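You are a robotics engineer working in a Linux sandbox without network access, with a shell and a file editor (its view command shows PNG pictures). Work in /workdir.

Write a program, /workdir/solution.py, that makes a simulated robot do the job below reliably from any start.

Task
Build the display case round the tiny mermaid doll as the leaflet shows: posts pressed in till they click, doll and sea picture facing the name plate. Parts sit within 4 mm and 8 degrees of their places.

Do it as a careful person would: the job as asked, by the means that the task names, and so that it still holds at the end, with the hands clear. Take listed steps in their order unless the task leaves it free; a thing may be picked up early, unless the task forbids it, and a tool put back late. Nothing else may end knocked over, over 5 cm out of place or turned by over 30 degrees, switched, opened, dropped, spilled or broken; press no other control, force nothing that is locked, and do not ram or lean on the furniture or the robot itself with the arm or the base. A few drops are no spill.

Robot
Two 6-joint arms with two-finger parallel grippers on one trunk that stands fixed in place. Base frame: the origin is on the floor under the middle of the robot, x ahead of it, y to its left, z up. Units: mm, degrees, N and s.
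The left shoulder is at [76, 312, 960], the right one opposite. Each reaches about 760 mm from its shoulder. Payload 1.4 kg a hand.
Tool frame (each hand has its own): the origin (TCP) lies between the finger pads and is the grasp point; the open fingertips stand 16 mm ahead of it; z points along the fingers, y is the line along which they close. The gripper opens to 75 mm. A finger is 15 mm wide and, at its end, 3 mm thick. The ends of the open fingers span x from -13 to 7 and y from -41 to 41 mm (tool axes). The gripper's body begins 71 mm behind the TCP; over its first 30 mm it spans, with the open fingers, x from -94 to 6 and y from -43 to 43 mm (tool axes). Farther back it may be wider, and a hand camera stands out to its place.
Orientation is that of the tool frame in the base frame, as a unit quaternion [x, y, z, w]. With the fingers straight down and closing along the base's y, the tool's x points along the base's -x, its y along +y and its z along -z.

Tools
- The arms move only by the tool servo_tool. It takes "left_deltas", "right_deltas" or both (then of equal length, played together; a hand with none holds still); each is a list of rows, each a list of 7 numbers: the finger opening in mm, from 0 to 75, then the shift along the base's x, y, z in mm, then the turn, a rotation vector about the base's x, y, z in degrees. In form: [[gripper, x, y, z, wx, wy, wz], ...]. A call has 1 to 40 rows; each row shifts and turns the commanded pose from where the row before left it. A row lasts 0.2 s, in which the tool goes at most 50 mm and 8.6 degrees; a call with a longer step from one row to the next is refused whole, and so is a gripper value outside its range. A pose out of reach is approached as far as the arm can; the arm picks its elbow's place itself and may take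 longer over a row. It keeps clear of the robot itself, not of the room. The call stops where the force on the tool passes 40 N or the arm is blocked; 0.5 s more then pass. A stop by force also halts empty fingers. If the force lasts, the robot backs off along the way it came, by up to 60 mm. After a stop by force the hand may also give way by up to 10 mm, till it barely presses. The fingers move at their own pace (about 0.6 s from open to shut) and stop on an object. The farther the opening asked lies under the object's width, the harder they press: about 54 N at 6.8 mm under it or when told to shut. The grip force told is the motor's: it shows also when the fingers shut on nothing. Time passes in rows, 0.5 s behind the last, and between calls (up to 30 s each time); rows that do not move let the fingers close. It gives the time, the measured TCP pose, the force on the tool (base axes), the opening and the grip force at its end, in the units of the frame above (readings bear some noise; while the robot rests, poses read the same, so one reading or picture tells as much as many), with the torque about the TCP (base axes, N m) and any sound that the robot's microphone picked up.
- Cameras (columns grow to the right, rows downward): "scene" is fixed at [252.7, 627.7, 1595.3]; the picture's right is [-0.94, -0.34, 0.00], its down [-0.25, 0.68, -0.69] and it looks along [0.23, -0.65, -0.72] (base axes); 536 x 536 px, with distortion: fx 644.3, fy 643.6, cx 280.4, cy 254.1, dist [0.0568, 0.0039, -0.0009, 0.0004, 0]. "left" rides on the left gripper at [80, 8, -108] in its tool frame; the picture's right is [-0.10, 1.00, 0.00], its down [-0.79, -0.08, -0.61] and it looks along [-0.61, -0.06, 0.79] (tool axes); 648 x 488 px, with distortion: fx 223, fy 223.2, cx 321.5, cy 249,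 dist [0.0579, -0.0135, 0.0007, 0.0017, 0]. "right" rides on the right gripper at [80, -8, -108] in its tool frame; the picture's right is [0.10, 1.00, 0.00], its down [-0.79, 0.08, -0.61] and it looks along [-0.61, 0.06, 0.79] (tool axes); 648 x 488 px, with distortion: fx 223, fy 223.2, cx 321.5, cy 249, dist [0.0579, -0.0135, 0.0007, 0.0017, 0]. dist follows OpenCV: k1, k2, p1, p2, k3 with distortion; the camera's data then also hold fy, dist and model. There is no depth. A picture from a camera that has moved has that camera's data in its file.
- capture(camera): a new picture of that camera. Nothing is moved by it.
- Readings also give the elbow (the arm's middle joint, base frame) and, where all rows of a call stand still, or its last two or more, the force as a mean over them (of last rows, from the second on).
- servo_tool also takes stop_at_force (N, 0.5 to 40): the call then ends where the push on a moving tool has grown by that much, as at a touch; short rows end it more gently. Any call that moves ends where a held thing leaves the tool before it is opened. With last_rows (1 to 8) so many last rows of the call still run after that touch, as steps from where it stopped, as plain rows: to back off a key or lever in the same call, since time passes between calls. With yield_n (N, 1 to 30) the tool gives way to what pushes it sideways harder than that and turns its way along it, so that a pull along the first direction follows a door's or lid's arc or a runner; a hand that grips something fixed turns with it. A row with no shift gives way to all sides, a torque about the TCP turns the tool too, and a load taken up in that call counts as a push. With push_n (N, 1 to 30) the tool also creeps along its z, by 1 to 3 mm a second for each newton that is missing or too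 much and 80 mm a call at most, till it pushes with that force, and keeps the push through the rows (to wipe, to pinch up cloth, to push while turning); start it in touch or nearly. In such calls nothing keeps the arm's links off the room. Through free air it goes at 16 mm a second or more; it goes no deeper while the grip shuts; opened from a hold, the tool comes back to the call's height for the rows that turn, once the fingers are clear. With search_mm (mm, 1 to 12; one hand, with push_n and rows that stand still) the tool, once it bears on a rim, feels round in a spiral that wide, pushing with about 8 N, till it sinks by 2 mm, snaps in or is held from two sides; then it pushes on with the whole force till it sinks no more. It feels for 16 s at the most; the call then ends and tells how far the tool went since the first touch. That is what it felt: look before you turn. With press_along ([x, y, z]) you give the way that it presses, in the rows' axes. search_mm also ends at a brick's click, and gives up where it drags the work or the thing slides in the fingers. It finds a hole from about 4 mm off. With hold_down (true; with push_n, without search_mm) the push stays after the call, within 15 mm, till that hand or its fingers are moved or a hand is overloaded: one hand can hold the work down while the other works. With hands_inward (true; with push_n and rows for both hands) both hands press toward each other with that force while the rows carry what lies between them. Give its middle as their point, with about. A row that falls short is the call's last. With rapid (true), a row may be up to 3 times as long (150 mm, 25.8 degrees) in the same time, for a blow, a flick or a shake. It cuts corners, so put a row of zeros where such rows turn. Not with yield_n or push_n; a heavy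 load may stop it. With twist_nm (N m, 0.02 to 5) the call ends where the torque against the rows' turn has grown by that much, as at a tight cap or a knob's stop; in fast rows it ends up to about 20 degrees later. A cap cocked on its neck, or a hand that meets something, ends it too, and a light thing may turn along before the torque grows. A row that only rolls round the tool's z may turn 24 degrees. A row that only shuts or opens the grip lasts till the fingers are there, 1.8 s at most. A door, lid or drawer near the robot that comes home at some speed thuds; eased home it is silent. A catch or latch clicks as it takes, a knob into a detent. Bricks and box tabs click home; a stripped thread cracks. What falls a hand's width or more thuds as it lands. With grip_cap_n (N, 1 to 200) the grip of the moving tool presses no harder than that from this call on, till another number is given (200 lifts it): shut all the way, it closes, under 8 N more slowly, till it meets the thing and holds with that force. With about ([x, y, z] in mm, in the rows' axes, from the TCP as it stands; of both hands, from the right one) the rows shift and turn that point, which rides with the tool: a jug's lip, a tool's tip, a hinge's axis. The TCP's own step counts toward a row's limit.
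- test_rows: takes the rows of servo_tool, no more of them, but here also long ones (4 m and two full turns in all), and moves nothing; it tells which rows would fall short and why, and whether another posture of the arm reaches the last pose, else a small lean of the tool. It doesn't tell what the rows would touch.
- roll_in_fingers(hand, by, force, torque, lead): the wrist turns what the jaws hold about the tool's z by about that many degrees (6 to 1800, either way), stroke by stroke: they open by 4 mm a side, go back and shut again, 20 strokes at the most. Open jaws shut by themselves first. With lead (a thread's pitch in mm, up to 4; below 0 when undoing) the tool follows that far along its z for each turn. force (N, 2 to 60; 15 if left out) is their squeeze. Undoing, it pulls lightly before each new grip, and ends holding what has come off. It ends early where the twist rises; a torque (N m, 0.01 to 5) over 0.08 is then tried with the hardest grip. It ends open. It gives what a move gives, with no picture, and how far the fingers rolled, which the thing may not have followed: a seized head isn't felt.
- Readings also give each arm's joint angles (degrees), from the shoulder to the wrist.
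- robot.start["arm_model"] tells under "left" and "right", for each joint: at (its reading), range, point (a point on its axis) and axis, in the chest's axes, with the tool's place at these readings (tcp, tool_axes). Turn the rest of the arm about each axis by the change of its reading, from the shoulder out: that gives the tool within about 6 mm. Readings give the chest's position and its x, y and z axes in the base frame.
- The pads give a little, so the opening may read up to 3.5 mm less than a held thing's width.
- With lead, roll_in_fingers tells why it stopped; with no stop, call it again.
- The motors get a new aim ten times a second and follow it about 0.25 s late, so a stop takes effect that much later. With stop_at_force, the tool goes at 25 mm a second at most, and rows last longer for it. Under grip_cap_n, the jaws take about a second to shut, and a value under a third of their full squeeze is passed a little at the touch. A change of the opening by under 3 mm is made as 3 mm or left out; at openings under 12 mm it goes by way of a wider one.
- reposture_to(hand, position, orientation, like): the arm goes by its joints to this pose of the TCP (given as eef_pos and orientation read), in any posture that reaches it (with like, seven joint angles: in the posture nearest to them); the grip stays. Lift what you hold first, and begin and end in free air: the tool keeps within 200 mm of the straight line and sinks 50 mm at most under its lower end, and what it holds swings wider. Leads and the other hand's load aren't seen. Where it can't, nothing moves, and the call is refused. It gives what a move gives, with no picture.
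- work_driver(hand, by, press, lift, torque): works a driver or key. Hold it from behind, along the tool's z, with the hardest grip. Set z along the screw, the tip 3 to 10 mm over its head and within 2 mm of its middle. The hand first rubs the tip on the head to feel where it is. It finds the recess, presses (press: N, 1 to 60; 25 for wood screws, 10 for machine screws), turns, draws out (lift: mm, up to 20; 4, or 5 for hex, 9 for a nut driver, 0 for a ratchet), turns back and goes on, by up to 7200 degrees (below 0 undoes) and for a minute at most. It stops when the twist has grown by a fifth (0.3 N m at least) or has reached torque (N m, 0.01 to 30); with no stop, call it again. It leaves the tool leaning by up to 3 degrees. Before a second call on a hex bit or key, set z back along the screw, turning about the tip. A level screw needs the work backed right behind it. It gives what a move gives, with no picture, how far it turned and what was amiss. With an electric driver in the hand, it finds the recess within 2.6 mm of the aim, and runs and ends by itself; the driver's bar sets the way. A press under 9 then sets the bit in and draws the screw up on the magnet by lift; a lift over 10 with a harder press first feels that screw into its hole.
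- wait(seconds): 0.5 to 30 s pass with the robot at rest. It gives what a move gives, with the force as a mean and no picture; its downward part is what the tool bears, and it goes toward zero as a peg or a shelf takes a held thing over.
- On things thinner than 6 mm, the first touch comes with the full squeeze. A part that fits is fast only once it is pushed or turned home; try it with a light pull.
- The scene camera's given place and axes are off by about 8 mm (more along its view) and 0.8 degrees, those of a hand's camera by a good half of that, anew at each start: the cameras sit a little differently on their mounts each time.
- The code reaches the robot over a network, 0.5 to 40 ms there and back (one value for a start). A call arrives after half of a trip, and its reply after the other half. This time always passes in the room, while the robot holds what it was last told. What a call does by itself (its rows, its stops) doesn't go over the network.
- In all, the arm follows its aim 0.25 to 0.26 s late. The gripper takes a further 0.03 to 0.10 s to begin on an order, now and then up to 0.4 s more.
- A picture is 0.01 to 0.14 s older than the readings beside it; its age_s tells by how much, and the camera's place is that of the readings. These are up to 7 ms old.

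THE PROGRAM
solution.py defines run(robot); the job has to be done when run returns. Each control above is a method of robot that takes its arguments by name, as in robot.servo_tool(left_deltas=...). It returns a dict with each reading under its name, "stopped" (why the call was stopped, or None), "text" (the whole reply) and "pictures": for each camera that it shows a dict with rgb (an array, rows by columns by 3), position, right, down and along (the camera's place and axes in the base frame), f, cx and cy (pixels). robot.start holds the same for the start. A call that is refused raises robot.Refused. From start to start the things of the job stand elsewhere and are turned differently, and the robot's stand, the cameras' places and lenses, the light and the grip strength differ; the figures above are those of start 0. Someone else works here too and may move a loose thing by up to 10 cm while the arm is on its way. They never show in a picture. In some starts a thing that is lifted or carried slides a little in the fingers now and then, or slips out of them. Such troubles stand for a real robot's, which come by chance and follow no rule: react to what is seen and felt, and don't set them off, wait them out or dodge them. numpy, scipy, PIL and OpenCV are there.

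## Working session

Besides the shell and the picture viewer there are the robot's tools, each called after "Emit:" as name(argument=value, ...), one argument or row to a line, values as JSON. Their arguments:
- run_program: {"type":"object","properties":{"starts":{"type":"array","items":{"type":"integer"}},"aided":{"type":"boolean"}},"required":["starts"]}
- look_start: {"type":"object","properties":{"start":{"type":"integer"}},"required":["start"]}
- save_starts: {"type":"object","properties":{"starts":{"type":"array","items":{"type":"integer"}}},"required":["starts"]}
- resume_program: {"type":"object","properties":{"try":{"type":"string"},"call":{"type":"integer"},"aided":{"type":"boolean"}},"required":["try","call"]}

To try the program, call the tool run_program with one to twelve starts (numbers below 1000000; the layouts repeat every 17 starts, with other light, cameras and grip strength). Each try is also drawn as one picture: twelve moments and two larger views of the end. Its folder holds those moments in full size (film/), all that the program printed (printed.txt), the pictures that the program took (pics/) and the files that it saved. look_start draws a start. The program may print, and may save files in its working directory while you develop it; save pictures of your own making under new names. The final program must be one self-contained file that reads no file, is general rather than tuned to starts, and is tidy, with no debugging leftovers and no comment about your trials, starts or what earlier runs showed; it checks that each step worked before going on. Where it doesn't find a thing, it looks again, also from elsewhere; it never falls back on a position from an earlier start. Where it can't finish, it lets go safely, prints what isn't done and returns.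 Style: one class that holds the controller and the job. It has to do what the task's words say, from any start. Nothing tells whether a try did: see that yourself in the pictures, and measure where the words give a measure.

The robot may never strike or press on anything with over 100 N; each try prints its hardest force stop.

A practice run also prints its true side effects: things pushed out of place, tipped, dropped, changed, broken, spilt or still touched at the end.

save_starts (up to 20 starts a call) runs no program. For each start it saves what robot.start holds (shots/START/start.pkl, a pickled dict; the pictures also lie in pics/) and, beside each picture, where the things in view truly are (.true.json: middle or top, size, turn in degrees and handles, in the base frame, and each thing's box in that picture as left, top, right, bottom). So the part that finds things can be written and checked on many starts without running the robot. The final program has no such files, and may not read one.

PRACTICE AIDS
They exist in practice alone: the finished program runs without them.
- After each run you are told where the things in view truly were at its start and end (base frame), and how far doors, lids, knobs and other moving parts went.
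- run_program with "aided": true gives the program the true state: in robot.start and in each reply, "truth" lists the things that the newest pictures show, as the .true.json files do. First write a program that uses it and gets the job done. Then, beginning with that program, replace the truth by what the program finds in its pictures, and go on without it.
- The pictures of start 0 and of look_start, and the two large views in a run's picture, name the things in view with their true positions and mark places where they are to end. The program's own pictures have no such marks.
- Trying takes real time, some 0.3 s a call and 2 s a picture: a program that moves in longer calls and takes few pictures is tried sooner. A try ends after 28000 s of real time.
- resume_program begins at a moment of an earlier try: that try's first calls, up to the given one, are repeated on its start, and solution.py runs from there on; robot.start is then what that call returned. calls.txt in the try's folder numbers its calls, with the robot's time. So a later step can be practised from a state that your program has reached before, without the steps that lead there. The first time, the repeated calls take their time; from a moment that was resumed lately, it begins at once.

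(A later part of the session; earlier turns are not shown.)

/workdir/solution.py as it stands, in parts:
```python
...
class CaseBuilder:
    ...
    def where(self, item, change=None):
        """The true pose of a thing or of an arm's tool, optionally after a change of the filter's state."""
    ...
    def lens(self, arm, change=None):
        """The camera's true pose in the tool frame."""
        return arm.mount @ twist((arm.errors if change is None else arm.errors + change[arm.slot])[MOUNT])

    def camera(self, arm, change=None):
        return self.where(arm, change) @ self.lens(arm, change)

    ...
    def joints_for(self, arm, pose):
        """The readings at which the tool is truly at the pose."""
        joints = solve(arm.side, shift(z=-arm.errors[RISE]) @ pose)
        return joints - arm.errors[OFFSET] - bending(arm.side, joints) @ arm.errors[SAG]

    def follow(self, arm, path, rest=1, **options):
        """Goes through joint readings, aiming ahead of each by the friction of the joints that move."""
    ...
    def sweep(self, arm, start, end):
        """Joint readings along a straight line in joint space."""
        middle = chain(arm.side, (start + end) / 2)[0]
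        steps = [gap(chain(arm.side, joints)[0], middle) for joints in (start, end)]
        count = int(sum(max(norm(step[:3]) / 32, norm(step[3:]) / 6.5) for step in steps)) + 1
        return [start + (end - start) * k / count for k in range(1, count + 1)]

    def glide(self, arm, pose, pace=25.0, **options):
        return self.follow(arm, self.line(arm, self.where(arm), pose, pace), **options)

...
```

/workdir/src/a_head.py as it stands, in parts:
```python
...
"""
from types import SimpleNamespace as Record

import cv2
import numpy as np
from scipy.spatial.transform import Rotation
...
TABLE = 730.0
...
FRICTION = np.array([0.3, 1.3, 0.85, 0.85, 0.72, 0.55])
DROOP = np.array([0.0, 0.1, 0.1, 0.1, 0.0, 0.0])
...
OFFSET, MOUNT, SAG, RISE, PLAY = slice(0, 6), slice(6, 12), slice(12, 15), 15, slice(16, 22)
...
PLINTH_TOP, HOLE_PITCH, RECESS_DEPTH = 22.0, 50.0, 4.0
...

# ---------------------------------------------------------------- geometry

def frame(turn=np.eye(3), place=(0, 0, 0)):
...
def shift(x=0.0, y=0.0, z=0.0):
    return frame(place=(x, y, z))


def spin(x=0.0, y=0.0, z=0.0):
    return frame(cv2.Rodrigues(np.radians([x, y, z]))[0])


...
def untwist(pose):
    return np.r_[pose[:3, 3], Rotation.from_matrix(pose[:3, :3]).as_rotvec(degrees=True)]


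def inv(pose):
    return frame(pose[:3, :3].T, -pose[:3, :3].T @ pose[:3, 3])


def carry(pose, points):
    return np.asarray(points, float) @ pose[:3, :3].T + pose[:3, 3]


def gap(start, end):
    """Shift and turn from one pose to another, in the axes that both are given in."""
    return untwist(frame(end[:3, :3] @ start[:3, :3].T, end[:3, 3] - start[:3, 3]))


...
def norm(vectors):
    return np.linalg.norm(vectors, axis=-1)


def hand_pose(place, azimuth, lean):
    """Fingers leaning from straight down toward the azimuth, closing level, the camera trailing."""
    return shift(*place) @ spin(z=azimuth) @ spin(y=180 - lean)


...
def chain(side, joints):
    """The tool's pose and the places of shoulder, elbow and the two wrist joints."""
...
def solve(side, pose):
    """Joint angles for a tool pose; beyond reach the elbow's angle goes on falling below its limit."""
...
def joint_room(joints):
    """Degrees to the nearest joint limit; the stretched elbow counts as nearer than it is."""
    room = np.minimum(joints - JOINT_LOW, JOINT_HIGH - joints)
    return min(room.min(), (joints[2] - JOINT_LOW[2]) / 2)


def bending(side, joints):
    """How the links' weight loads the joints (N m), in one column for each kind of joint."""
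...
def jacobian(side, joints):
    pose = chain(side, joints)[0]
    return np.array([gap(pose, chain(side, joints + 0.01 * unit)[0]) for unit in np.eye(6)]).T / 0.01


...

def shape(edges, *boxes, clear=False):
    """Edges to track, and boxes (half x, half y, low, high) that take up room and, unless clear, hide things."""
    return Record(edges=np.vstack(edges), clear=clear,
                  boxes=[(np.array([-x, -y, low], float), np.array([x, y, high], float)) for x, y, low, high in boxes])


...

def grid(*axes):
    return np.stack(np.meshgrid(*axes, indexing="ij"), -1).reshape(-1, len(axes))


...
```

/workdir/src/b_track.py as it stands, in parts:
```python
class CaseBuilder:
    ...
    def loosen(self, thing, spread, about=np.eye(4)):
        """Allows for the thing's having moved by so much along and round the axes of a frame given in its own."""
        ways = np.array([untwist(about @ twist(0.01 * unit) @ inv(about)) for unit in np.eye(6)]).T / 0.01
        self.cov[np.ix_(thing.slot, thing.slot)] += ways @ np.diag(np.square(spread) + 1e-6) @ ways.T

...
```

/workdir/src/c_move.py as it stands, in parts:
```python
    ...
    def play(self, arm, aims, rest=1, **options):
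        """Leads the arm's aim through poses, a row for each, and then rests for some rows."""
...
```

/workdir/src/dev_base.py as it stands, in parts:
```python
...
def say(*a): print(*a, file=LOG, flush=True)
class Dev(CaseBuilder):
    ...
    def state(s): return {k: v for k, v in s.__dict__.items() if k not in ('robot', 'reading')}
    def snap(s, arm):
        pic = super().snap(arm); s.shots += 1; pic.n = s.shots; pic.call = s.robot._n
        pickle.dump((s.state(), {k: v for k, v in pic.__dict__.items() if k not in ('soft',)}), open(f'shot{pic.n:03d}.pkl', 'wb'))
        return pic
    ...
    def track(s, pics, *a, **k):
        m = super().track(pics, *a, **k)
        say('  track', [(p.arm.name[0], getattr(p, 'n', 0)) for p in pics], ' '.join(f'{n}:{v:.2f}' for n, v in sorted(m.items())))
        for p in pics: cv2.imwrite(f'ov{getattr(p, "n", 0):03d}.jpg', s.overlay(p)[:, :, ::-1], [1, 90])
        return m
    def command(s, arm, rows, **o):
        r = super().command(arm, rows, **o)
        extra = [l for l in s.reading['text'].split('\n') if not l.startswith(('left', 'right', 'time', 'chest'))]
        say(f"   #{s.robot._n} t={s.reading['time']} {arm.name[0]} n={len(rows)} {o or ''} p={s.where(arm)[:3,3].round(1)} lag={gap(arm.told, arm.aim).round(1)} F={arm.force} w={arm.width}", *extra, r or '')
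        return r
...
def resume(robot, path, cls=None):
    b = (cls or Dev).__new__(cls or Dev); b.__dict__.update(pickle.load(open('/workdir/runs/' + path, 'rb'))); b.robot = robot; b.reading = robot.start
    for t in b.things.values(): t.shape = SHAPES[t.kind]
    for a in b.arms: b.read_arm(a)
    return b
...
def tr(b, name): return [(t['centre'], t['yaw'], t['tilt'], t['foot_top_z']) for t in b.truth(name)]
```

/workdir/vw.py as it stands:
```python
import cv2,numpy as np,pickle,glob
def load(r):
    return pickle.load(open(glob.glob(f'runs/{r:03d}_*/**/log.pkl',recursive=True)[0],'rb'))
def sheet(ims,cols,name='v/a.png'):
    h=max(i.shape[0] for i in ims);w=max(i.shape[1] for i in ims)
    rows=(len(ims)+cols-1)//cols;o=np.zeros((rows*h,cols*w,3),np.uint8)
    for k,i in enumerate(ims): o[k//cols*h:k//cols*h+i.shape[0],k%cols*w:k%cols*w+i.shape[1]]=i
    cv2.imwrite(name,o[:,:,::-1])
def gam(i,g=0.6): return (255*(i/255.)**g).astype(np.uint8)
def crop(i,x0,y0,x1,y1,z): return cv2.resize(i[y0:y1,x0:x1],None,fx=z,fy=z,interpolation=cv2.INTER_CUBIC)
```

View /workdir/v/a.png

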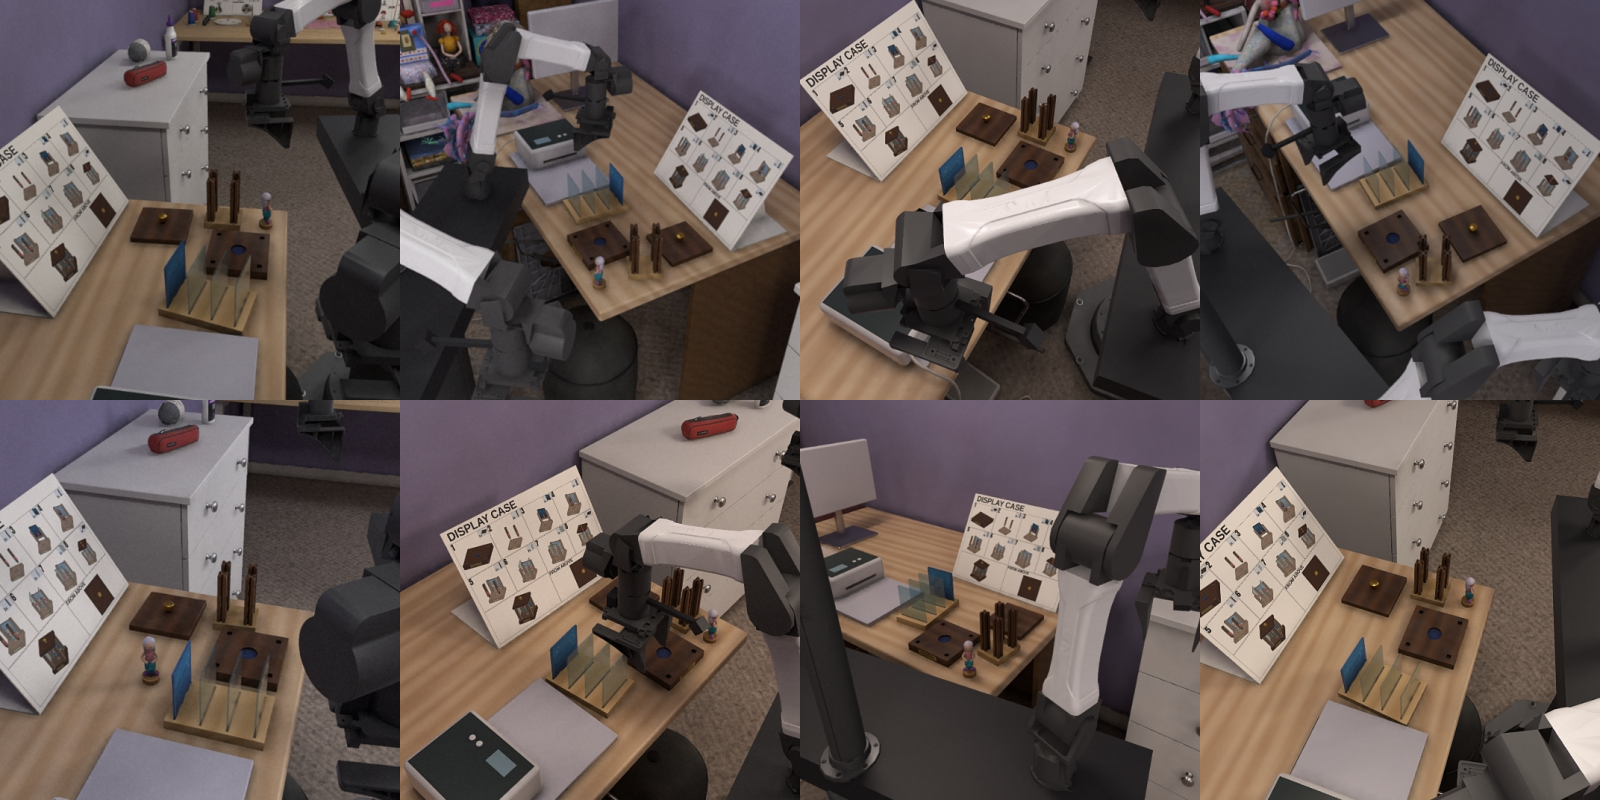

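```bash
cd /workdir
python3 - <<'E'
import re
s=open('/workdir/src/a_head.py').read()
s=s.replace('''def shape(edges, *boxes, clear=False):
    """Edges to track, and boxes (half x, half y, low, high) that take up room and, unless clear, hide things."""
    return Record(edges=np.vstack(edges), clear=clear,
                  boxes=[(np.array([-x, -y, low], float), np.array([x, y, high], float)) for x, y, low, high in boxes])
''','''def box_balls(low, high):
    """Balls (place and radius) that about fill a box."""
    radius = (high - low).min() / 2
    counts = np.ceil((high - low - 2 * radius) / max(1.5 * radius, 9)).astype(int) + 1
    places = grid(*[np.linspace(a + radius, b - radius, count) for a, b, count in zip(low, high, counts)])
    return np.c_[places, np.full(len(places), radius)]


def shape(edges, *boxes, clear=False):
    """Edges to track, and boxes (half x, half y, low, high) that take up room and, unless clear, hide things."""
    boxes = [(np.array([-x, -y, low], float), np.array([x, y, high], float)) for x, y, low, high in boxes]
    return Record(edges=np.vstack(edges), clear=clear, boxes=boxes, balls=[box_balls(*box) for box in boxes])


def hand_balls(opening):
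    """Balls in the tool frame that about fill fingers, body, wrist and camera."""
    balls = [(x, y, -92, 22) for x in (-72, -44, -16) for y in (-24, 0, 24)]
    balls += [(-44, 0, z, 46) for z in (-120, -166)] + [(x, 0, -112, 11) for x in (15, 30, 45, 60)] + [(80, 0, -114, 22)]
    for z in (14.5, 9, 2, -6, -15, -26, -39, -55):
        radius = np.interp(z, (-70, -45, -12, 16), (14, 10.6, 3.8, 1.5))
        back = np.interp(z, (-70, -32, 16), (-88, -48, -8))
        for x in np.linspace(7 - radius, back + radius, int((7 - back) / max(2 * radius, 5)) + 1):
            balls += [(x, way * (opening / 2 + radius), z, radius) for way in (-1, 1)]
    return np.array(balls)


def box_distance(points, low, high):
    outside = np.maximum(low - points, points - high)
    return norm(np.maximum(outside, 0)) + np.minimum(outside.max(-1), 0)
''')
# move grid/span up to geometry
g=s[s.index('def grid(*axes)'):]
s=s[:s.index('def grid(*axes)')]
s=s.replace('def hand_pose(', g.rstrip()+'\n\n\ndef hand_pose(')
open('/workdir/src/a_head.py','w').write(s)
s=open('/workdir/src/dev_base.py').read()
s=s.replace("""        extra = [l""","""        pickle.dump((arm.side, arm.joints, arm.aim, arm.force, s.reading[arm.name + '_torque'], o, r), open('wr.pkl', 'ab'))
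        extra = [l""")
open('/workdir/src/dev_base.py','w').write(s)
E
cat > src/d_plan.py <<'E'

    # ------------------------------------------------------------ keeping clear

    def body(self, arm, joints, opening, load=None):
        """Balls in the room that fill an arm at these readings, and what it holds (load: thing and pose in the tool)."""
        pose, places = chain(arm.side, joints + arm.errors[OFFSET] + bending(arm.side, joints) @ arm.errors[SAG])
        hand = hand_balls(opening)
        balls = [np.c_[carry(pose, hand[:, :3]), hand[:, 3]]]
        balls += [np.c_[np.linspace(a, b, 6), np.full(6, 46)] for a, b in zip(places[:2], places[1:])]
        if load:
            balls += [np.c_[carry(pose @ load[1], part[:, :3]), part[:, 3]] for part in load[0].shape.balls]
        return np.vstack(balls) + [0, 0, arm.errors[RISE], 0]

    def obstacles(self, skip=()):
        """For each box of the things that stand about: the pose that takes the room into its axes, and its corners."""
        return [(inv(self.where(thing)), *box) for thing in self.things.values()
                if thing not in skip and not (thing.parent and thing.parent.is_arm) for box in thing.shape.boxes]

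    def clearance(self, balls, obstacles):
        """The least distance from balls to the table and the obstacles."""
        least = (balls[:, 2] - balls[:, 3]).min() - TABLE
        low = balls[balls[:, 2] - balls[:, 3] < TABLE + 230]
        for back, *corners in obstacles if len(low) else []:
            least = min(least, (box_distance(carry(back, low[:, :3]), *corners) - low[:, 3]).min())
        return least

    def apart(self, first, second):
        first, second = first[first[:, 3] > 3], second[second[:, 3] > 3]
        return (norm(first[:, None, :3] - second[:, :3]) - first[:, None, 3] - second[:, 3]).min()
E
sed -i 's/from types import SimpleNamespace as Record\n//' src/a_head.py
python3 - <<'E'
s=open('/workdir/src/a_head.py').read()
s=s.replace('from types import SimpleNamespace as Record\n\nimport cv2','import cv2')
s=s.replace('''# ---------------------------------------------------------------- geometry
''','''Record = type("Record", (SimpleNamespace,), {"__eq__": object.__eq__, "__hash__": object.__hash__})


# ---------------------------------------------------------------- geometry
''') if False else s
s=s.replace('import cv2\n','from types import SimpleNamespace as Record\n\nimport cv2\n',1)
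open('/workdir/src/a_head.py','w').write(s)
s=open('/workdir/src/d_plan.py').read()
s=s.replace("if thing not in skip and","if thing.name not in skip and")
open('/workdir/src/d_plan.py','w').write(s)
E
cat > mk2.sh <<'E'
#!/bin/bash
cd /workdir; cat $(ls src/[a-y]_*.py) "$@" > solution.py; python3 -m py_compile solution.py
E
cat > src/dev_e2.py <<'E'
def closeup(b, L, R, target, dist, rng, want=None, n=60000):
    best = []; Rb = b.body(R, R.joints, R.width, (b.things['post0'], b.things['post0'].pose)); obs = b.obstacles()
    for _ in range(n):
        az, el = (rng.uniform(0, 360), rng.uniform(-10, 10)) if want is None else want(rng)
        eye = target + dist * np.array([np.cos(np.radians(az)) * np.cos(np.radians(el)), np.sin(np.radians(az)) * np.cos(np.radians(el)), np.sin(np.radians(el))])
        P = hand_pose((0, 0, 0), rng.uniform(-150, 60), rng.uniform(0, 90)) @ spin(z=rng.uniform(-110, 110)); P[:3, 3] = eye - (P @ b.lens(L))[:3, 3]
        c = carry(inv(P @ b.lens(L)), target)
        if c[2] < .8 * dist or c[1] > .25 * dist: continue
        q = b.joints_for(L, P)
        if joint_room(q) < 6: continue
        B = b.body(L, q, L.width); d = min(b.apart(B, Rb), b.clearance(B, obs))
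        best.append((min(d, 25) - .03 * np.abs(q - L.joints).max(), q, az, el))
    best.sort(key=lambda t: -t[0]); say('closeup', best[0]); return best[0][1]
def run(robot):
    b = resume(robot, '006_start0/ck_hover.pkl'); L, R = b.arms; post = b.things['post0']; rng = np.random.default_rng(0)
    b.glide(R, shift(-30, 0, 160) @ b.where(R), rest=2); b.glide(L, shift(0, 60, 60) @ b.where(L), rest=2)
    for dist, want in ((50, lambda r: (r.uniform(70, 110), r.uniform(-5, 5))), (45, lambda r: (r.uniform(100, 170), r.uniform(-40, -25)))):
        q = closeup(b, L, R, carry(b.where(post), (0, 0, 6)), dist, rng, want, 15000)
        q0 = L.joints; mid = b.joints_for(L, shift(0, 70, 0) @ chain(L.side, q)[0])
        b.follow(L, b.sweep(L, q0, mid) + b.sweep(L, mid, q), 2); p = b.snap(L); b.track([p]); b.follow(L, b.sweep(L, q, mid), 2)
E
./mk2.sh src/dev_base.py src/dev_e2.py
```

```text
(no output)
```

Emit:
resume_program(
  try="006_start0",
  call=50,
  aided=true,
)

```text
start 0: the program ran to its end; ended at 71 s after 8 calls; force stops 0; side effects: dc post0 is still touched; picture: runs/008_start0/film.png
truly, at the start (base frame, mm): case plinth middle [434.0, 11.0, 741.0], turned -99.0 degrees; sea backdrop middle [563.0, 155.0, 791.0], turned -97.0 degrees; clear pane middle [518.0, 160.0, 791.0], turned -97.0 degrees; clear pane middle [474.0, 165.0, 791.0], turned -97.0 degrees; clear pane middle [429.0, 171.0, 791.0], turned -97.0 degrees; tiny mermaid doll middle [354.0, -130.0, 778.0], turned -67.0 degrees; case lid middle [612.0, -113.0, 749.0], turned -99.0 degrees; grooved post middle [452.0, -93.0, 800.0], turned -89.0 degrees; grooved post middle [508.0, -92.0, 800.0], turned -89.0 degrees; grooved post middle [453.0, -137.0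, 800.0], turned -89.0 degrees; grooved post middle [509.0, -136.0, 800.0], turned -89.0 degrees; post block middle [480.0, -115.0, 739.0], turned -89.0 degrees; photo printer middle [579.0, 487.0, 783.0], turned -9.0 degrees; closed laptop middle [550.0, 393.0, 738.0], turned -9.0 degrees; slotted block middle [496.0, 163.0, 740.0], turned -97.0 degrees
truly, at the end (base frame, mm): case plinth middle [434.0, 11.0, 741.0], turned -99.0 degrees; sea backdrop middle [563.0, 155.0, 791.0], turned -97.0 degrees; clear pane middle [518.0, 160.0, 791.0], turned -97.0 degrees; clear pane middle [474.0, 165.0, 791.0], turned -97.0 degrees; clear pane middle [429.0, 171.0, 791.0], turned -97.0 degrees; tiny mermaid doll middle [354.0, -130.0, 778.0], turned -67.0 degrees; case lid middle [612.0, -113.0, 749.0], turned -99.0 degrees; grooved post middle [453.0, -38.0, 980.0], turned -99.0 degrees; grooved post middle [507.0, -92.0, 800.0], turned -88.0 degrees; grooved post middle [453.0, -137.0, 800.0], turned -88.0 degrees; grooved post middle [509.0, -136.0, 800.0], turned -88.0 degrees; post block middle [480.0, -115.0, 739.0], turned -88.0 degrees; slotted block middle [496.0, 163.0, 740.0], turned -97.0 degrees; display case leaflet middle [840.0, -30.0, 863.0], turned -98.0 degrees
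```

```bash
cd /workdir && cat runs/008_start0/log.txt | cut -c1-250; ls runs/008_start0/pics; python3 - <<'E'
from vw import *
import glob
f=sorted(glob.glob('runs/008_start0/pics/*left.png'))[-2:]
sheet([cv2.resize(gam(cv2.imread(x)[:,:,::-1],.5),None,fx=1.4,fy=1.4,interpolation=cv2.INTER_CUBIC) for x in f],2)
E
```

```text
   #2 t=53.6 r n=9  p=[ 447.2  -48.  1018.9] lag=[ 1.2  1.1  1.4 -0.6 -0.4 -0.3] F=[-5.4 -5.7 -5. ] w=17.3 
   #3 t=55.3 l n=6  p=[469.9 189.5 958.2] lag=[ 0.5 -1.4 14.3 -1.1 -1.9 -0.2] F=[ 0.5 -0.8 -2.7] w=75.1 
closeup (np.float64(23.154495264032878), array([  39.75,   27.71,  105.47,   17.18,   36.61, -104.13]), 74.37948782934359, -1.0797153049156414)
   #4 t=62.1 l n=16  p=[354.9 -63.4 895.2] lag=[  5.6 -28.5  -0.5  -0.2  -1.3   0.7] F=[-5.   4.4  0.9] w=75.1 
  track [('l', 18)] plinth:1.00 post0:0.61
   #6 t=63.3 l n=5  p=[361.  -15.9 892.1] lag=[-8.9  2.2  8.2 -1.6  0.5 -1.1] F=[ 5.6 -3.9 -2.2] w=75.1 
closeup (np.float64(21.85496556607138), array([ 53.38,  41.86, 116.2 , -66.71,  91.27, -59.31]), 110.48260716777239, -27.243531269182085)
   #7 t=69.2 l n=16  p=[ 439.9 -142.8  926.2] lag=[-0.5 -0.7 -4.3  0.1 -1.   0.4] F=[-1.5  3.7  2.7] w=75.1 
  track [('l', 19)] post0:0.23 post1:0.88 post3:0.98
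   #9 t=71.0 l n=5  p=[435.9 -78.9 914.3] lag=[ 4.7  7.9 20.7 -2.6 -2.2  1.2] F=[ 2.4 -5.5 -5.3] w=74.9 
060_left.json
060_left.png
065_left.json
065_left.png
069_left.json
069_left.png
```

View /workdir/v/a.png

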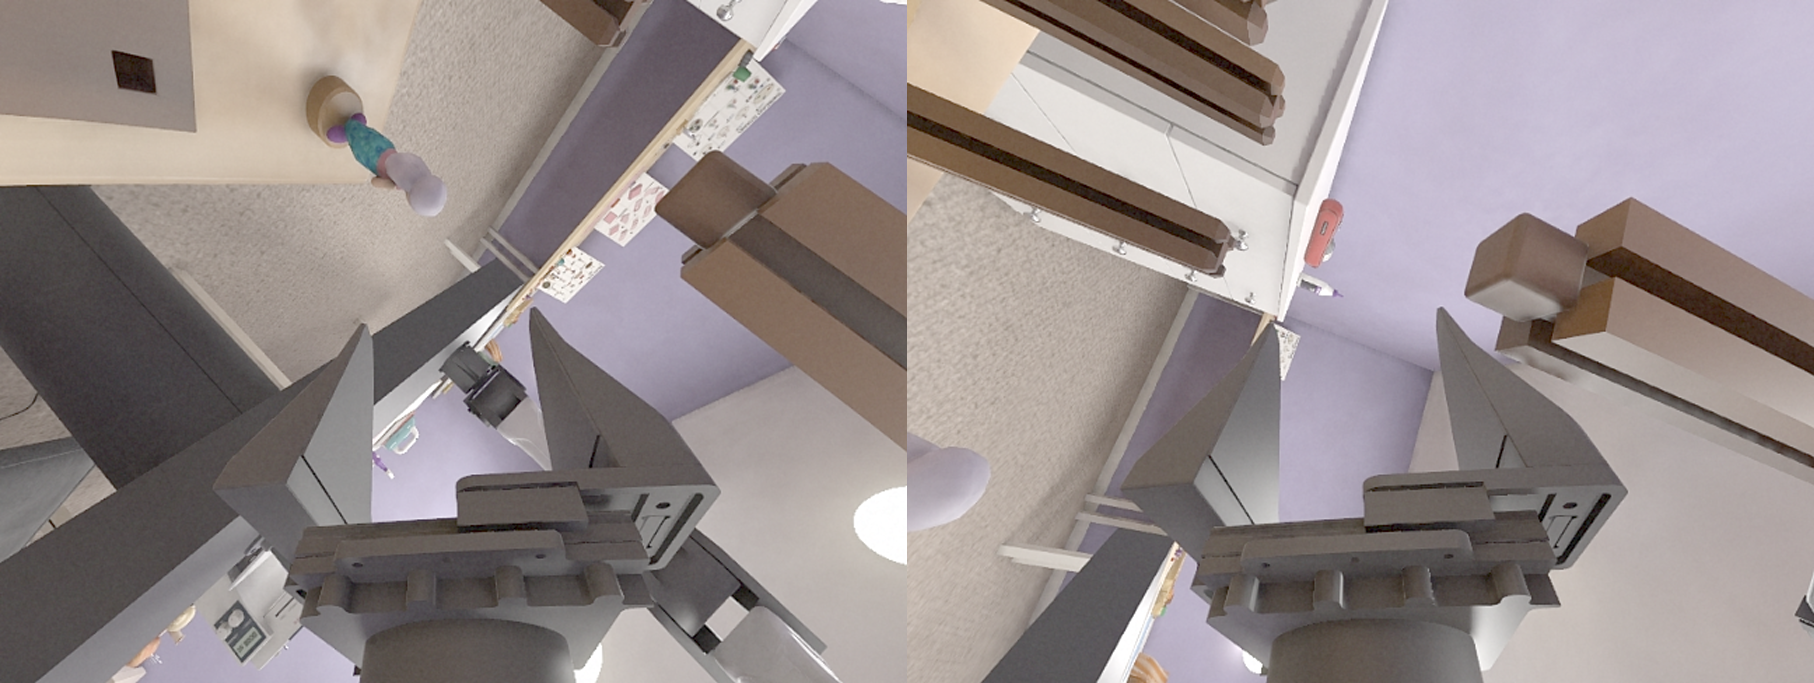

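```bash
cd /workdir && python3 - <<'E'
from vw import *
a=cv2.imread('runs/008_start0/pics/065_left.png')[:,:,::-1]; b=cv2.imread('runs/008_start0/pics/069_left.png')[:,:,::-1]
sheet([gam(crop(a,60,15,135,90,7),.4),gam(crop(a,460,90,610,240,3.5),.5),gam(crop(b,200,0,305,105,5),.5)],3)
E
```

```text
(no output)
```

View /workdir/v/a.png

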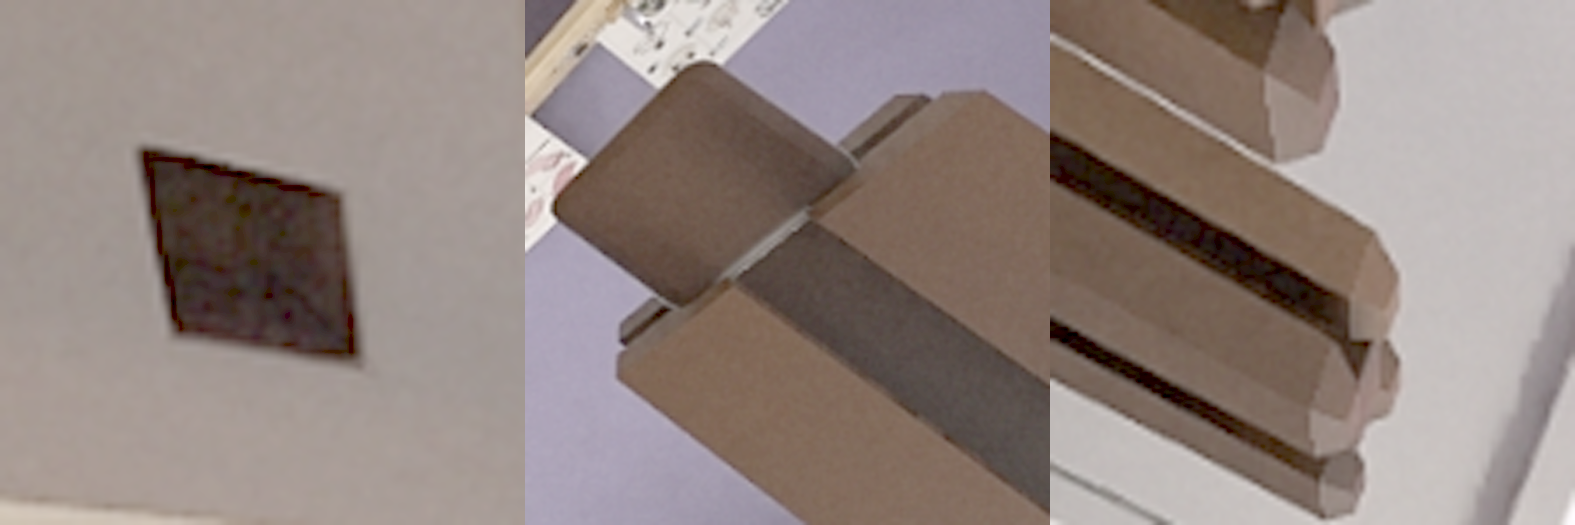

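```bash
cd /workdir && cat > lib.py <<'E'
import glob,pickle,os,sys
_cwd=os.getcwd()
exec(''.join(open(f).read() for f in sorted(glob.glob('/workdir/src/[a-y]_*.py'))))
np.set_printoptions(precision=2, suppress=True, linewidth=200)
def loadall(p):
    f=open(p,'rb');o=[]
    while True:
        try:o.append(pickle.load(f))
        except EOFError:return o
E
python3 - <<'E'
from lib import *
for side,q,aim,F,T,o,r in loadall('runs/008_start0/wr.pkl'):
    J=jacobian(side,q); J[:3]*=np.degrees(1)/1000
    tau=-J.T@np.r_[F,T]; lag=solve(side,aim)-q
    print(side,lag,tau,tau/lag)
E
```

```text
1 [ 0.25  0.72 -1.33  0.87  0.79  0.25] [ 0.69 -1.68 -2.89 -2.09 -0.02  0.34] [ 2.79 -2.33  2.17 -2.39 -0.02  1.37]
-1 [-0.1  -1.75 -0.36  0.11 -0.85 -0.32] [-0.18 -0.98 -0.45  0.24 -0.08  0.  ] [ 1.88  0.56  1.25  2.12  0.1  -0.  ]
-1 [ 3.02  2.78 -3.39 -4.58  2.35  5.06] [-0.58 -0.11 -1.79 -1.14  0.43 -0.22] [-0.19 -0.04  0.53  0.25  0.18 -0.04]
-1 [-0.27 -1.79  1.3   1.2  -1.98 -1.37] [ 0.66 -0.34  1.54  1.13 -0.58  0.2 ] [-2.45  0.19  1.19  0.94  0.29 -0.15]
-1 [ 0.35  1.33 -0.16 -1.64  0.72 -0.83] [ 0.68  1.3   0.06  0.44 -0.26  0.04] [ 1.95  0.98 -0.38 -0.27 -0.36 -0.05]
-1 [-0.79 -1.84  1.1  -2.59  0.34  0.18] [-1.05 -2.58 -0.54 -1.2   0.33 -0.17] [ 1.32  1.4  -0.49  0.46  0.98 -0.97]
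```

```bash
cd /workdir && cat dev.py p3.py | cut -c1-220; python3 - <<'E'
from lib import *
for side,q,aim,F,T,o,r in loadall('runs/008_start0/wr.pkl'):
    J=jacobian(side,q); J[:3]*=np.degrees(1)/1000
    lag=solve(side,aim)-q
    print(side,lag,F,T,-J[:3].T@F,-J[3:].T@T)
E
```

```text
import pickle
class Dev:
    def __init__(s,robot):
        s.r=robot;s.last=robot.start;s.log=[];s.op={'left':75,'right':75}
        s.cmd={h:s.pose(h) for h in SG}
    def pose(s,h):
        return np.array(s.last[h+'_eef_pos']),Ro.from_quat(s.last[h+'_orientation']).as_matrix()
    def q(s,h): return np.delete(s.last[h+'_joint angles'],2)
    def send(s,h,rows,**k):
        for i in range(0,len(rows),40):
            s.last=s.r.servo_tool(**{h+'_deltas':rows[i:i+40]},**k)
            if s.last['stopped']: print('STOP',s.last['stopped']);break
        return s.last
    def rows(s,h,poses):
        p0,R0=s.cmd[h];out=[]
        for p,R in poses:
            out.append([float(s.op[h])]+list(map(float,p-p0))+list(map(float,Ro.from_matrix(R@R0.T).as_rotvec(degrees=True))));p0,R0=p,R
        s.cmd[h]=(p0,R0);return out
    def line(s,h,p,R=None,v=30,**k):
        p0,R0=s.cmd[h];R=R0 if R is None else R;p=np.array(p,float)
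        w=Ro.from_matrix(R@R0.T).as_rotvec();n=int(max(np.linalg.norm(p-p0)/v,np.degrees(np.linalg.norm(w))/7))+1
        s.send(h,s.rows(h,[(p0+(p-p0)*u,Ro.from_rotvec(w*u).as_matrix()@R0) for u in np.arange(1,n+1)/n]),**k);s.rep(h)
    def joint(s,h,p,R):
        q0=ik(h,*s.cmd[h]);q1=ik(h,np.array(p,float),R);assert q1 is not None and margin(h,np.array(p,float),R)>0,(p,q1)
        for n in range(1,200):
            P=[fk(h,q0+(q1-q0)*u) for u in np.arange(n+1)/n]
            if all(np.linalg.norm(a[0]-b[0])<35 and Ro.from_matrix(a[1]@b[1].T).magnitude()<np.radians(8) for a,b in zip(P,P[1:])):break
        print('minz',min(a[0][2] for a in P))
        s.send(h,s.rows(h,P[1:]));s.rep(h)
    def rep(s,h):
        p,R=s.pose(h);pc,Rc=s.cmd[h]
        print(f"t={s.last['time']} {h} p={p} err={(p-pc).round(1)} rot={Ro.from_matrix(R@Rc.T).as_rotvec(degrees=True).round(1)} F={s.last[h+'_force']} open={s.last[h+'_opening']} g={s.last[h+'_gripper_force']}",[l for l
    def grip(s,h,o,n=1,**k):
        s.op[h]=o;s.send(h,[[o,0,0,0,0,0,0]]*n,**k);s.rep(h)
    def cap(s,c,tag=''):
        r=s.r.capture(camera=c);d=dict(r['pictures'][c]);d.update(cam=c,tag=tag,truth=r.get('truth'),read={k:v for k,v in s.last.items() if k not in('pictures','text','arm_model')})
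        s.log.append(d);return d
    def save(s): pickle.dump(s.log,open('log.pkl','wb'))
def run(robot):
    d=Dev(robot);J=[];h='right'
    def rec(k): J.append((h,k,d.last['time'],ik(h,*d.cmd[h]),ik(h,*d.pose(h)),d.q(h),d.last[h+'_force'],d.last[h+'_torque'],d.pose(h)[0]))
    def goq(q,n=1,z=0,k='',**kw):
        q0=ik(h,*d.cmd[h]);d.send(h,d.rows(h,[fk(h,q0+(q-q0)*u) for u in np.arange(1,n+1)/n]+[fk(h,q)]*z),**kw);rec(k)
    try:
        q0=ik(h,np.array([430,0,930.]),ori(0,40));goq(q0-4,20,2);goq(q0,4,2)
        for i in list(range(1,16))+list(range(14,-26,-1)): goq(q0+i*.1,1,0,'step')
        for i in range(5): goq(q0-4,2);goq(q0,2,3,'fast')
        for i in range(5): goq(q0-4,2);goq(q0,16,3,'slow')
        for i in range(4): d.last=robot.wait(seconds=3);rec('wait')
        for i in range(5):
            goq(q0-4*(-1)**i,2,0);P=[fk(h,q0+(-1)**k*a*np.array([.4,1.5,1.2,1,.9,.7])) for k,a in enumerate(np.linspace(2,.7,8)) for _ in (0,1)]+[fk(h,q0)]*2
            d.send(h,d.rows(h,P));rec('dither')
    finally: pickle.dump(J,open('J.pkl','wb'))
1 [ 0.25  0.72 -1.33  0.87  0.79  0.25] [-5.4 -5.7 -5. ] [0.07, -0.01, 0.12] [ 0.81 -1.73 -2.94 -2.14 -0.11  0.29] [-0.12  0.05  0.05  0.05  0.1   0.06]
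-1 [-0.1  -1.75 -0.36  0.11 -0.85 -0.32] [ 0.5 -0.8 -2.7] [0.06, -0.11, 0.09] [-0.27 -1.07 -0.54  0.14 -0.    0.03] [ 0.09  0.1   0.1   0.1  -0.08 -0.03]
-1 [ 3.02  2.78 -3.39 -4.58  2.35  5.06] [-5.   4.4  0.9] [-0.03, 0.08, -0.06] [-0.52 -0.06 -1.74 -1.09  0.34 -0.2 ] [-0.06 -0.05 -0.05 -0.05  0.09 -0.02]
-1 [-0.27 -1.79  1.3   1.2  -1.98 -1.37] [ 5.6 -3.9 -2.2] [0.09, -0.12, 0.06] [ 0.6  -0.4   1.48  1.08 -0.43  0.17] [ 0.06  0.06  0.06  0.06 -0.15  0.04]
-1 [ 0.35  1.33 -0.16 -1.64  0.72 -0.83] [-1.5  3.7  2.7] [0.01, 0.11, -0.07] [ 0.75  1.37  0.14  0.51 -0.33  0.12] [-0.07 -0.07 -0.07 -0.07  0.07 -0.08]
-1 [-0.79 -1.84  1.1  -2.59  0.34  0.18] [ 2.4 -5.5 -5.3] [0.15, 0.05, 0.12] [-1.17 -2.43 -0.4  -1.06  0.45 -0.21] [ 0.12 -0.14 -0.14 -0.14 -0.12  0.04]
```

```bash
cd /workdir && python3 - <<'E'
from lib import *
from scipy.optimize import least_squares
D=[]
for f in ['runs/005_start0/J.pkl','runs/004_start0/J.pkl','runs/004_start17/J.pkl']:
    J=pickle.load(open(f,'rb')); print(f,len(J),[type(x).__name__ for x in J[0]])
    for r in J:
        if len(r)>=8 and r[3] is not None: D.append((1 if r[0]=='right' else -1,np.array(r[5]),r[3]-r[5],np.array(r[6]),np.array(r[7])))
D=[d for d in D if abs(d[2]).max()<2.2]; print(len(D))
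Js=[]
for side,q,lag,F,T in D:
    J=jacobian(side,q); J[:3]*=np.degrees(1)/1000; Js.append(J)
def model(x,J,lag):
    K=x[:6]; b=x[6:12]; s=np.exp(x[12]); W=np.exp(np.r_[0,0,0,x[13],x[13],x[13]])
    A=J.T*W[:,None]; tau=(K*lag+b)*W
    return -np.linalg.solve(A.T@A+np.diag([1e-9]*3+[s]*3),A.T@tau)
def res(x): return np.concatenate([(model(x,J,d[2])-np.r_[d[3],d[4]])/np.r_[[.5]*3,[.02]*3] for J,d in zip(Js,D)])
r=least_squares(res,np.r_[1.4,1.4,1.4,.2,.2,.2,np.zeros(6),0,0],loss='soft_l1')
print(r.x,np.sqrt((r.fun**2).reshape(-1,6).mean(0)), 'Nm/rad',r.x[:6]*57.3)
E
```

```text
runs/005_start0/J.pkl 82 ['str', 'str', 'float', 'ndarray', 'ndarray', 'ndarray', 'list', 'list', 'ndarray']
runs/004_start0/J.pkl 336 ['str', 'int', 'float', 'ndarray', 'ndarray', 'ndarray', 'list', 'list']
runs/004_start17/J.pkl 336 ['str', 'int', 'float', 'ndarray', 'ndarray', 'ndarray', 'list', 'list']
689
[    0.77     0.63     0.87 20800.79 12081.39 10651.36     0.01    -0.49    -0.43  -826.34  1894.4   2332.84     0.03    -5.93] [6.1  5.14 5.22 1.79 1.87 1.85] Nm/rad [     44.11      36.09      49.71 1191885.41  692263.66  610323.06]
```

```bash
cd /workdir && python3 - <<'E'
from lib import *
J=pickle.load(open('runs/005_start0/J.pkl','rb'))[2:]
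X=np.array([np.r_[r[3]-r[5],1] for r in J]);Y=np.array([np.r_[r[6],r[7]] for r in J])
B=np.linalg.lstsq(X,Y,rcond=None)[0];print(B);print((X@B-Y).std(0),Y.std(0))
Jq=jacobian(1,J[5][5]); Jq[:3]*=np.degrees(1)/1000
print(Jq); print(-np.linalg.inv(Jq.T).T); print(-np.linalg.pinv(Jq[:3].T).T)
for r in J[::4]: print(r[1],r[3]-r[5],r[6],r[7],-Jq.T@np.r_[r[6],r[7]])
E
```

```text
[[ 3.37  0.78  1.45  0.05  0.11  0.05]
 [-1.72 -1.62  0.79  0.    0.01 -0.01]
 [-0.02 -0.68  0.84  0.03 -0.03  0.03]
 [ 2.71  1.53  1.78  0.04 -0.06  0.06]
 [-1.05 -0.62 -1.01  0.03  0.01  0.01]
 [ 0.05  1.54 -0.81 -0.09 -0.01 -0.03]
 [-0.39 -0.36  0.02  0.01 -0.    0.01]]
[1.06 1.07 0.59 0.03 0.02 0.03] [1.53 1.43 2.32 0.07 0.03 0.07]
[[-0.3  -0.02 -0.19 -0.15  0.1  -0.  ]
 [ 0.37 -0.02 -0.19 -0.16 -0.13  0.04]
 [ 0.   -0.45 -0.34 -0.09  0.04  0.  ]
 [-0.   -0.71 -0.71 -0.71 -0.6   0.64]
 [ 0.    0.7   0.7   0.7  -0.61  0.01]
 [ 1.    0.    0.   -0.   -0.52 -0.77]]
[[ 1.69 -1.67  0.    0.26  0.26  0.13]
 [-2.56 -2.9   0.72  0.56 -0.54  0.3 ]
 [ 3.62  4.35  2.98 -0.93  1.2  -0.51]
 [-0.34 -2.17 -3.7   1.01 -1.44  0.7 ]
 [ 0.87 -0.86  0.    0.74  0.74  0.58]
 [ 1.62 -1.6   0.   -0.16 -0.16  1.08]]
[[ 1.44 -1.25 -0.08]
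 [-1.51 -1.14  2.06]
 [ 1.46  1.18  0.34]
 [ 1.96  1.55 -0.64]
 [-0.22  0.63 -0.23]
 [-0.2  -0.31  0.13]]
step [0.51 1.23 0.47 0.86 0.99 0.45] [1.5, -0.9, 1.4] [0.02, 0.05, 0.08] [ 0.7   0.63  0.56  0.2  -0.24  0.09]
step [0.51 1.03 0.37 0.66 0.99 0.35] [-1.5, -2.3, 1.3] [0.07, 0.0, 0.08] [ 0.32  0.57 -0.22 -0.42 -0.13  0.12]
step [0.51 1.23 0.47 0.86 0.89 0.35] [-0.1, -1.1, 3.1] [0.12, -0.01, 0.05] [ 0.33  1.48  0.92  0.19 -0.18  0.01]
step [0.41 1.13 0.37 0.86 0.69 0.35] [1.0, 0.5, 2.8] [0.09, -0.01, 0.03] [ 0.09  1.37  1.3   0.56 -0.09 -0.06]
step [ 0.21  0.93  0.37  0.36  0.69 -0.05] [-2.2, -2.9, 0.5] [0.08, -0.02, 0.06] [ 0.35  0.2  -0.72 -0.67 -0.13  0.12]
step [ 0.01  0.43 -0.03 -0.14  0.29 -0.35] [-3.5, -4.1, -1.0] [0.04, -0.02, -0.02] [ 0.48 -0.56 -1.72 -1.23 -0.16  0.14]
step [-0.29  0.13 -0.43 -0.44 -0.11 -0.15] [-2.1, -0.1, -1.1] [-0.03, 0.04, -0.04] [-0.56 -0.59 -0.83 -0.49  0.22 -0.01]
step [-0.29 -0.27 -0.73 -0.64 -0.51 -0.55] [-1.7, -0.2, -1.0] [-0.06, 0.02, -0.02] [-0.42 -0.55 -0.75 -0.44  0.15  0.03]
step [-0.29 -0.67 -0.63 -0.84 -0.51 -0.45] [-3.5, -1.8, -3.2] [-0.05, 0.0, -0.02] [-0.37 -1.59 -2.11 -1.15  0.2   0.1 ]
step [-0.29 -1.07 -0.43 -1.04 -0.71 -0.45] [-2.2, -1.8, -3.5] [-0.07, -0.03, -0.06] [ 0.06 -1.69 -1.97 -0.97  0.03  0.08]
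step [-0.29 -1.37 -0.73 -0.84 -0.71 -0.35] [0.0, 0.4, -2.5] [-0.07, 0.03, -0.07] [-0.08 -1.2  -0.84 -0.24  0.1  -0.03]
step [-0.39 -1.57 -0.53 -0.94 -0.61 -0.35] [-0.6, 0.1, -3.3] [-0.04, 0.01, -0.11] [-0.11 -1.54 -1.25 -0.41  0.14 -0.06]
step [-0.39 -1.67 -0.73 -0.94 -0.61 -0.55] [-0.5, 1.2, -2.7] [-0.11, 0.02, -0.04] [-0.55 -1.3  -0.87 -0.23  0.25 -0.01]
step [-0.29 -1.67 -0.83 -1.04 -0.61 -0.55] [-0.7, 1.0, -2.8] [-0.09, 0.03, -0.06] [-0.52 -1.35 -0.98 -0.29  0.25 -0.03]
fast [0.21 0.63 0.87 0.56 0.89 0.35] [0.3, -1.4, 1.2] [0.1, -0.03, 0.1] [ 0.51  0.62  0.29  0.03 -0.17  0.07]
fast [ 0.31  1.23 -0.03  0.96  0.59  0.65] [0.8, -0.8, 1.3] [0.04, 0.02, 0.08] [ 0.46  0.6   0.45  0.13 -0.16  0.07]
fast [0.31 0.83 0.57 0.76 0.99 0.65] [1.2, 0.7, 1.8] [0.1, -0.01, 0.09] [ 0.01  0.93  1.04  0.54 -0.   -0.03]
slow [0.51 0.83 0.77 0.66 1.09 0.55] [-0.2, -2.1, 1.1] [0.08, -0.03, 0.09] [ 0.62  0.53  0.02 -0.18 -0.23  0.11]
slow [0.41 1.03 0.67 0.66 0.79 0.15] [0.0, -1.7, 1.8] [0.09, -0.03, 0.09] [ 0.54  0.87  0.37 -0.02 -0.22  0.09]
wait [0.31 0.63 1.07 0.46 0.69 0.15] [0.6, -0.8, 3.1] [0.09, 0.0, 0.11] [ 0.37  1.47  1.08  0.31 -0.19  0.06]
```

```bash
cd /workdir && python3 - <<'E'
from lib import *
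Ts=[[-0.01, 0.11, -0.02],[-0.08, 0.26, -0.05],[-0.04, 0.31, 0.03],[-0.12, 0.4, 0.04],[-0.09, 0.44, 0.06],[-0.12, 0.52, 0.02],[-0.19, 0.53, -0.01],[-0.37, 0.56, 0.07]]
for n,T in zip(range(18,34,2),Ts):
    st,pic=pickle.load(open(f'runs/007_start0/shot{n:03d}.pkl','rb')); R=st['arms'][1]
    J=jacobian(1,R.joints); J[:3]*=np.degrees(1)/1000
    print(R.joints,solve(1,R.aim)-R.joints,R.force,-J.T@np.r_[R.force,T])
print(J)
E
```

```text
[ 36.7  35.6  88.3  29.1 114.6  39.9] [ 0.09  0.66  1.05 -1.16  0.57 -0.53] [-1.2 -0.3  3.5] [-0.16  1.43  0.65 -0.08 -0.04  0.02]
[ 36.8  35.5  88.7  28.5 114.5  39.7] [ 0.11  0.06  1.1  -1.32  0.57 -0.34] [3.5 4.1 3.5] [-0.76  1.91  2.5   1.21  0.22 -0.18]
[ 36.8  35.6  88.7  28.4 114.5  39.7] [ 0.06  1.3   1.53 -1.97  0.67  0.39] [1.3 2.3 8. ] [-0.65  3.72  3.01  0.9   0.06 -0.04]
[ 36.8  35.6  88.8  28.3 114.6  39.7] [ 0.01  1.64  1.84 -2.62  0.64  0.65] [1.  1.  7.9] [-0.2   3.45  2.53  0.54 -0.1   0.08]
[ 36.8  35.6  88.8  28.3 114.6  39.7] [-0.04  1.99  2.24 -3.37  0.52  0.71] [-0.4  0.8  9.1] [-0.5   3.87  2.51  0.34 -0.01  0.1 ]
[ 36.8  35.7  89.1  27.4 115.2  39.7] [-0.09  2.25  2.33 -3.21 -0.2   0.71] [ 0.8  2.  10.7] [-0.65  4.72  3.47  0.78 -0.01  0.04]
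[ 36.8  35.9  90.6  23.1 117.3  39.3] [-0.09  2.05  0.83  1.09 -2.3   1.11] [-3.2 -1.3 13.8] [-0.25  5.7   2.85 -0.04 -0.42  0.24]
[ 36.8  37.9  91.7  16.8 120.1  37.9] [-0.09  0.05 -0.27  7.39 -5.1   2.51] [-5.5 -1.9 21.4] [-0.64  9.15  4.53  0.28 -0.9   0.48]
[[-0.26 -0.09 -0.26 -0.17  0.07  0.01]
 [ 0.44 -0.07 -0.19 -0.13 -0.15  0.04]
 [ 0.   -0.49 -0.33 -0.1   0.05  0.  ]
 [-0.   -0.6  -0.6  -0.6  -0.67  0.68]
 [-0.    0.8   0.8   0.8  -0.5  -0.11]
 [ 1.    0.    0.    0.   -0.55 -0.72]]
```

```bash
cd /workdir && cat > src/dev_e2.py <<'E'
K = np.array([1.4, 1.4, 1.4, .175, .175, .175])
def pressed(b, arm, pose, F, K=K):
    q = b.joints_for(arm, pose); J = jacobian(arm.side, q)
    way = np.linalg.solve(J, [0, 0, -1, 0, 0, 0]); way = np.clip(way / .05, -1, 1)
    tau = J[:3].T @ [0, 0, -F] * np.degrees(1) / 1000
    return q + tau / K + .6 * FRICTION * way - DROOP
def run(robot):
    b = resume(robot, '006_start0/ck_hover.pkl'); L, R = b.arms; post = b.things['post0']
    H = b.where(b.things['plinth']) @ shift(HOLE_PITCH, HOLE_PITCH, PLINTH_TOP)
    G = H @ inv(post.pose)
    b.follow(R, [b.joints_for(R, shift(z=-1) @ G)], 2)
    for F in (2, 5, 8, 12, 16, 20, 24, 28):
        z = min(carry(inv(H), b.where(post)[:3, 3])[2], 0)
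        a0 = solve(1, R.aim); a1 = pressed(b, R, shift(z=z - 1) @ G, F)
        b.play(R, [chain(1, a0 + (a1 - a0) * u)[0] for u in (.5, 1)], 1)
        say('F', F, 'kin tip', untwist(inv(H) @ b.where(post)), 'tcp', gap(G, b.where(R)), b.reading['right_torque'], 'lagq', solve(1, R.aim) - R.joints)
        s = pickle.dumps(b.state())
        b.loosen(post, (.3, .2, .5, .3, 1, .3), inv(post.pose)); b.cov[R.slot[PLAY], R.slot[PLAY]] += .3 ** 2
        p = [b.snap(R), b.snap(L)]; T = tr(b, 'grooved post')
        b.track(p); say('tip', untwist(inv(H) @ b.where(post)), 'rel', untwist(post.pose), R.errors[PLAY], [t for t in T if t[0][1] > -60])
        if b.reading['stopped'] or abs(untwist(inv(H) @ b.where(post))[3:]).max() > 7: break
E
./mk2.sh src/dev_base.py src/dev_e2.py
```

```text
(no output)
```

Emit:
resume_program(
  try="006_start0",
  call=50,
  aided=true,
)

```text
start 0: the program ran to its end; ended at 66 s after 25 calls; force stops 0; side effects: dc post0 is still touched; picture: runs/009_start0/film.png
truly, at the start (base frame, mm): case plinth middle [434.0, 11.0, 741.0], turned -99.0 degrees; sea backdrop middle [563.0, 155.0, 791.0], turned -97.0 degrees; clear pane middle [518.0, 160.0, 791.0], turned -97.0 degrees; clear pane middle [474.0, 165.0, 791.0], turned -97.0 degrees; clear pane middle [429.0, 171.0, 791.0], turned -97.0 degrees; tiny mermaid doll middle [354.0, -130.0, 778.0], turned -67.0 degrees; case lid middle [612.0, -113.0, 749.0], turned -99.0 degrees; grooved post middle [452.0, -93.0, 800.0], turned -89.0 degrees; grooved post middle [508.0, -92.0, 800.0], turned -89.0 degrees; grooved post middle [453.0, -137.0, 800.0], turned -89.0 degrees; grooved post middle [509.0, -136.0, 800.0], turned -89.0 degrees; post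 block middle [480.0, -115.0, 739.0], turned -89.0 degrees; photo printer middle [579.0, 487.0, 783.0], turned -9.0 degrees; closed laptop middle [550.0, 393.0, 738.0], turned -9.0 degrees; slotted block middle [496.0, 163.0, 740.0], turned -97.0 degrees
truly, at the end (base frame, mm): case plinth middle [434.0, 11.0, 741.0], turned -99.0 degrees; sea backdrop middle [563.0, 155.0, 791.0], turned -97.0 degrees; clear pane middle [518.0, 160.0, 791.0], turned -97.0 degrees; clear pane middle [474.0, 165.0, 791.0], turned -97.0 degrees; clear pane middle [429.0, 171.0, 791.0], turned -97.0 degrees; tiny mermaid doll middle [354.0, -130.0, 778.0], turned -67.0 degrees; case lid middle [612.0, -113.0, 749.0], turned -99.0 degrees; grooved post middle [475.0, -46.0, 804.0], turned -98.0 degrees; grooved post middle [507.0, -92.0, 800.0], turned -88.0 degrees; grooved post middle [453.0, -137.0, 800.0], turned -88.0 degrees; grooved post middle [509.0, -136.0, 800.0], turned -88.0 degrees; post block middle [480.0, -115.0, 739.0], turned -88.0 degrees; slotted block middle [496.0, 163.0, 740.0], turned -97.0 degrees; closed laptop middle [550.0, 393.0, 738.0], turned -9.0 degrees; display case leaflet middle [840.0, -30.0, 863.0], turned -98.0 degrees; photo printer middle [579.0, 487.0, 783.0], turned -9.0 degrees
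```

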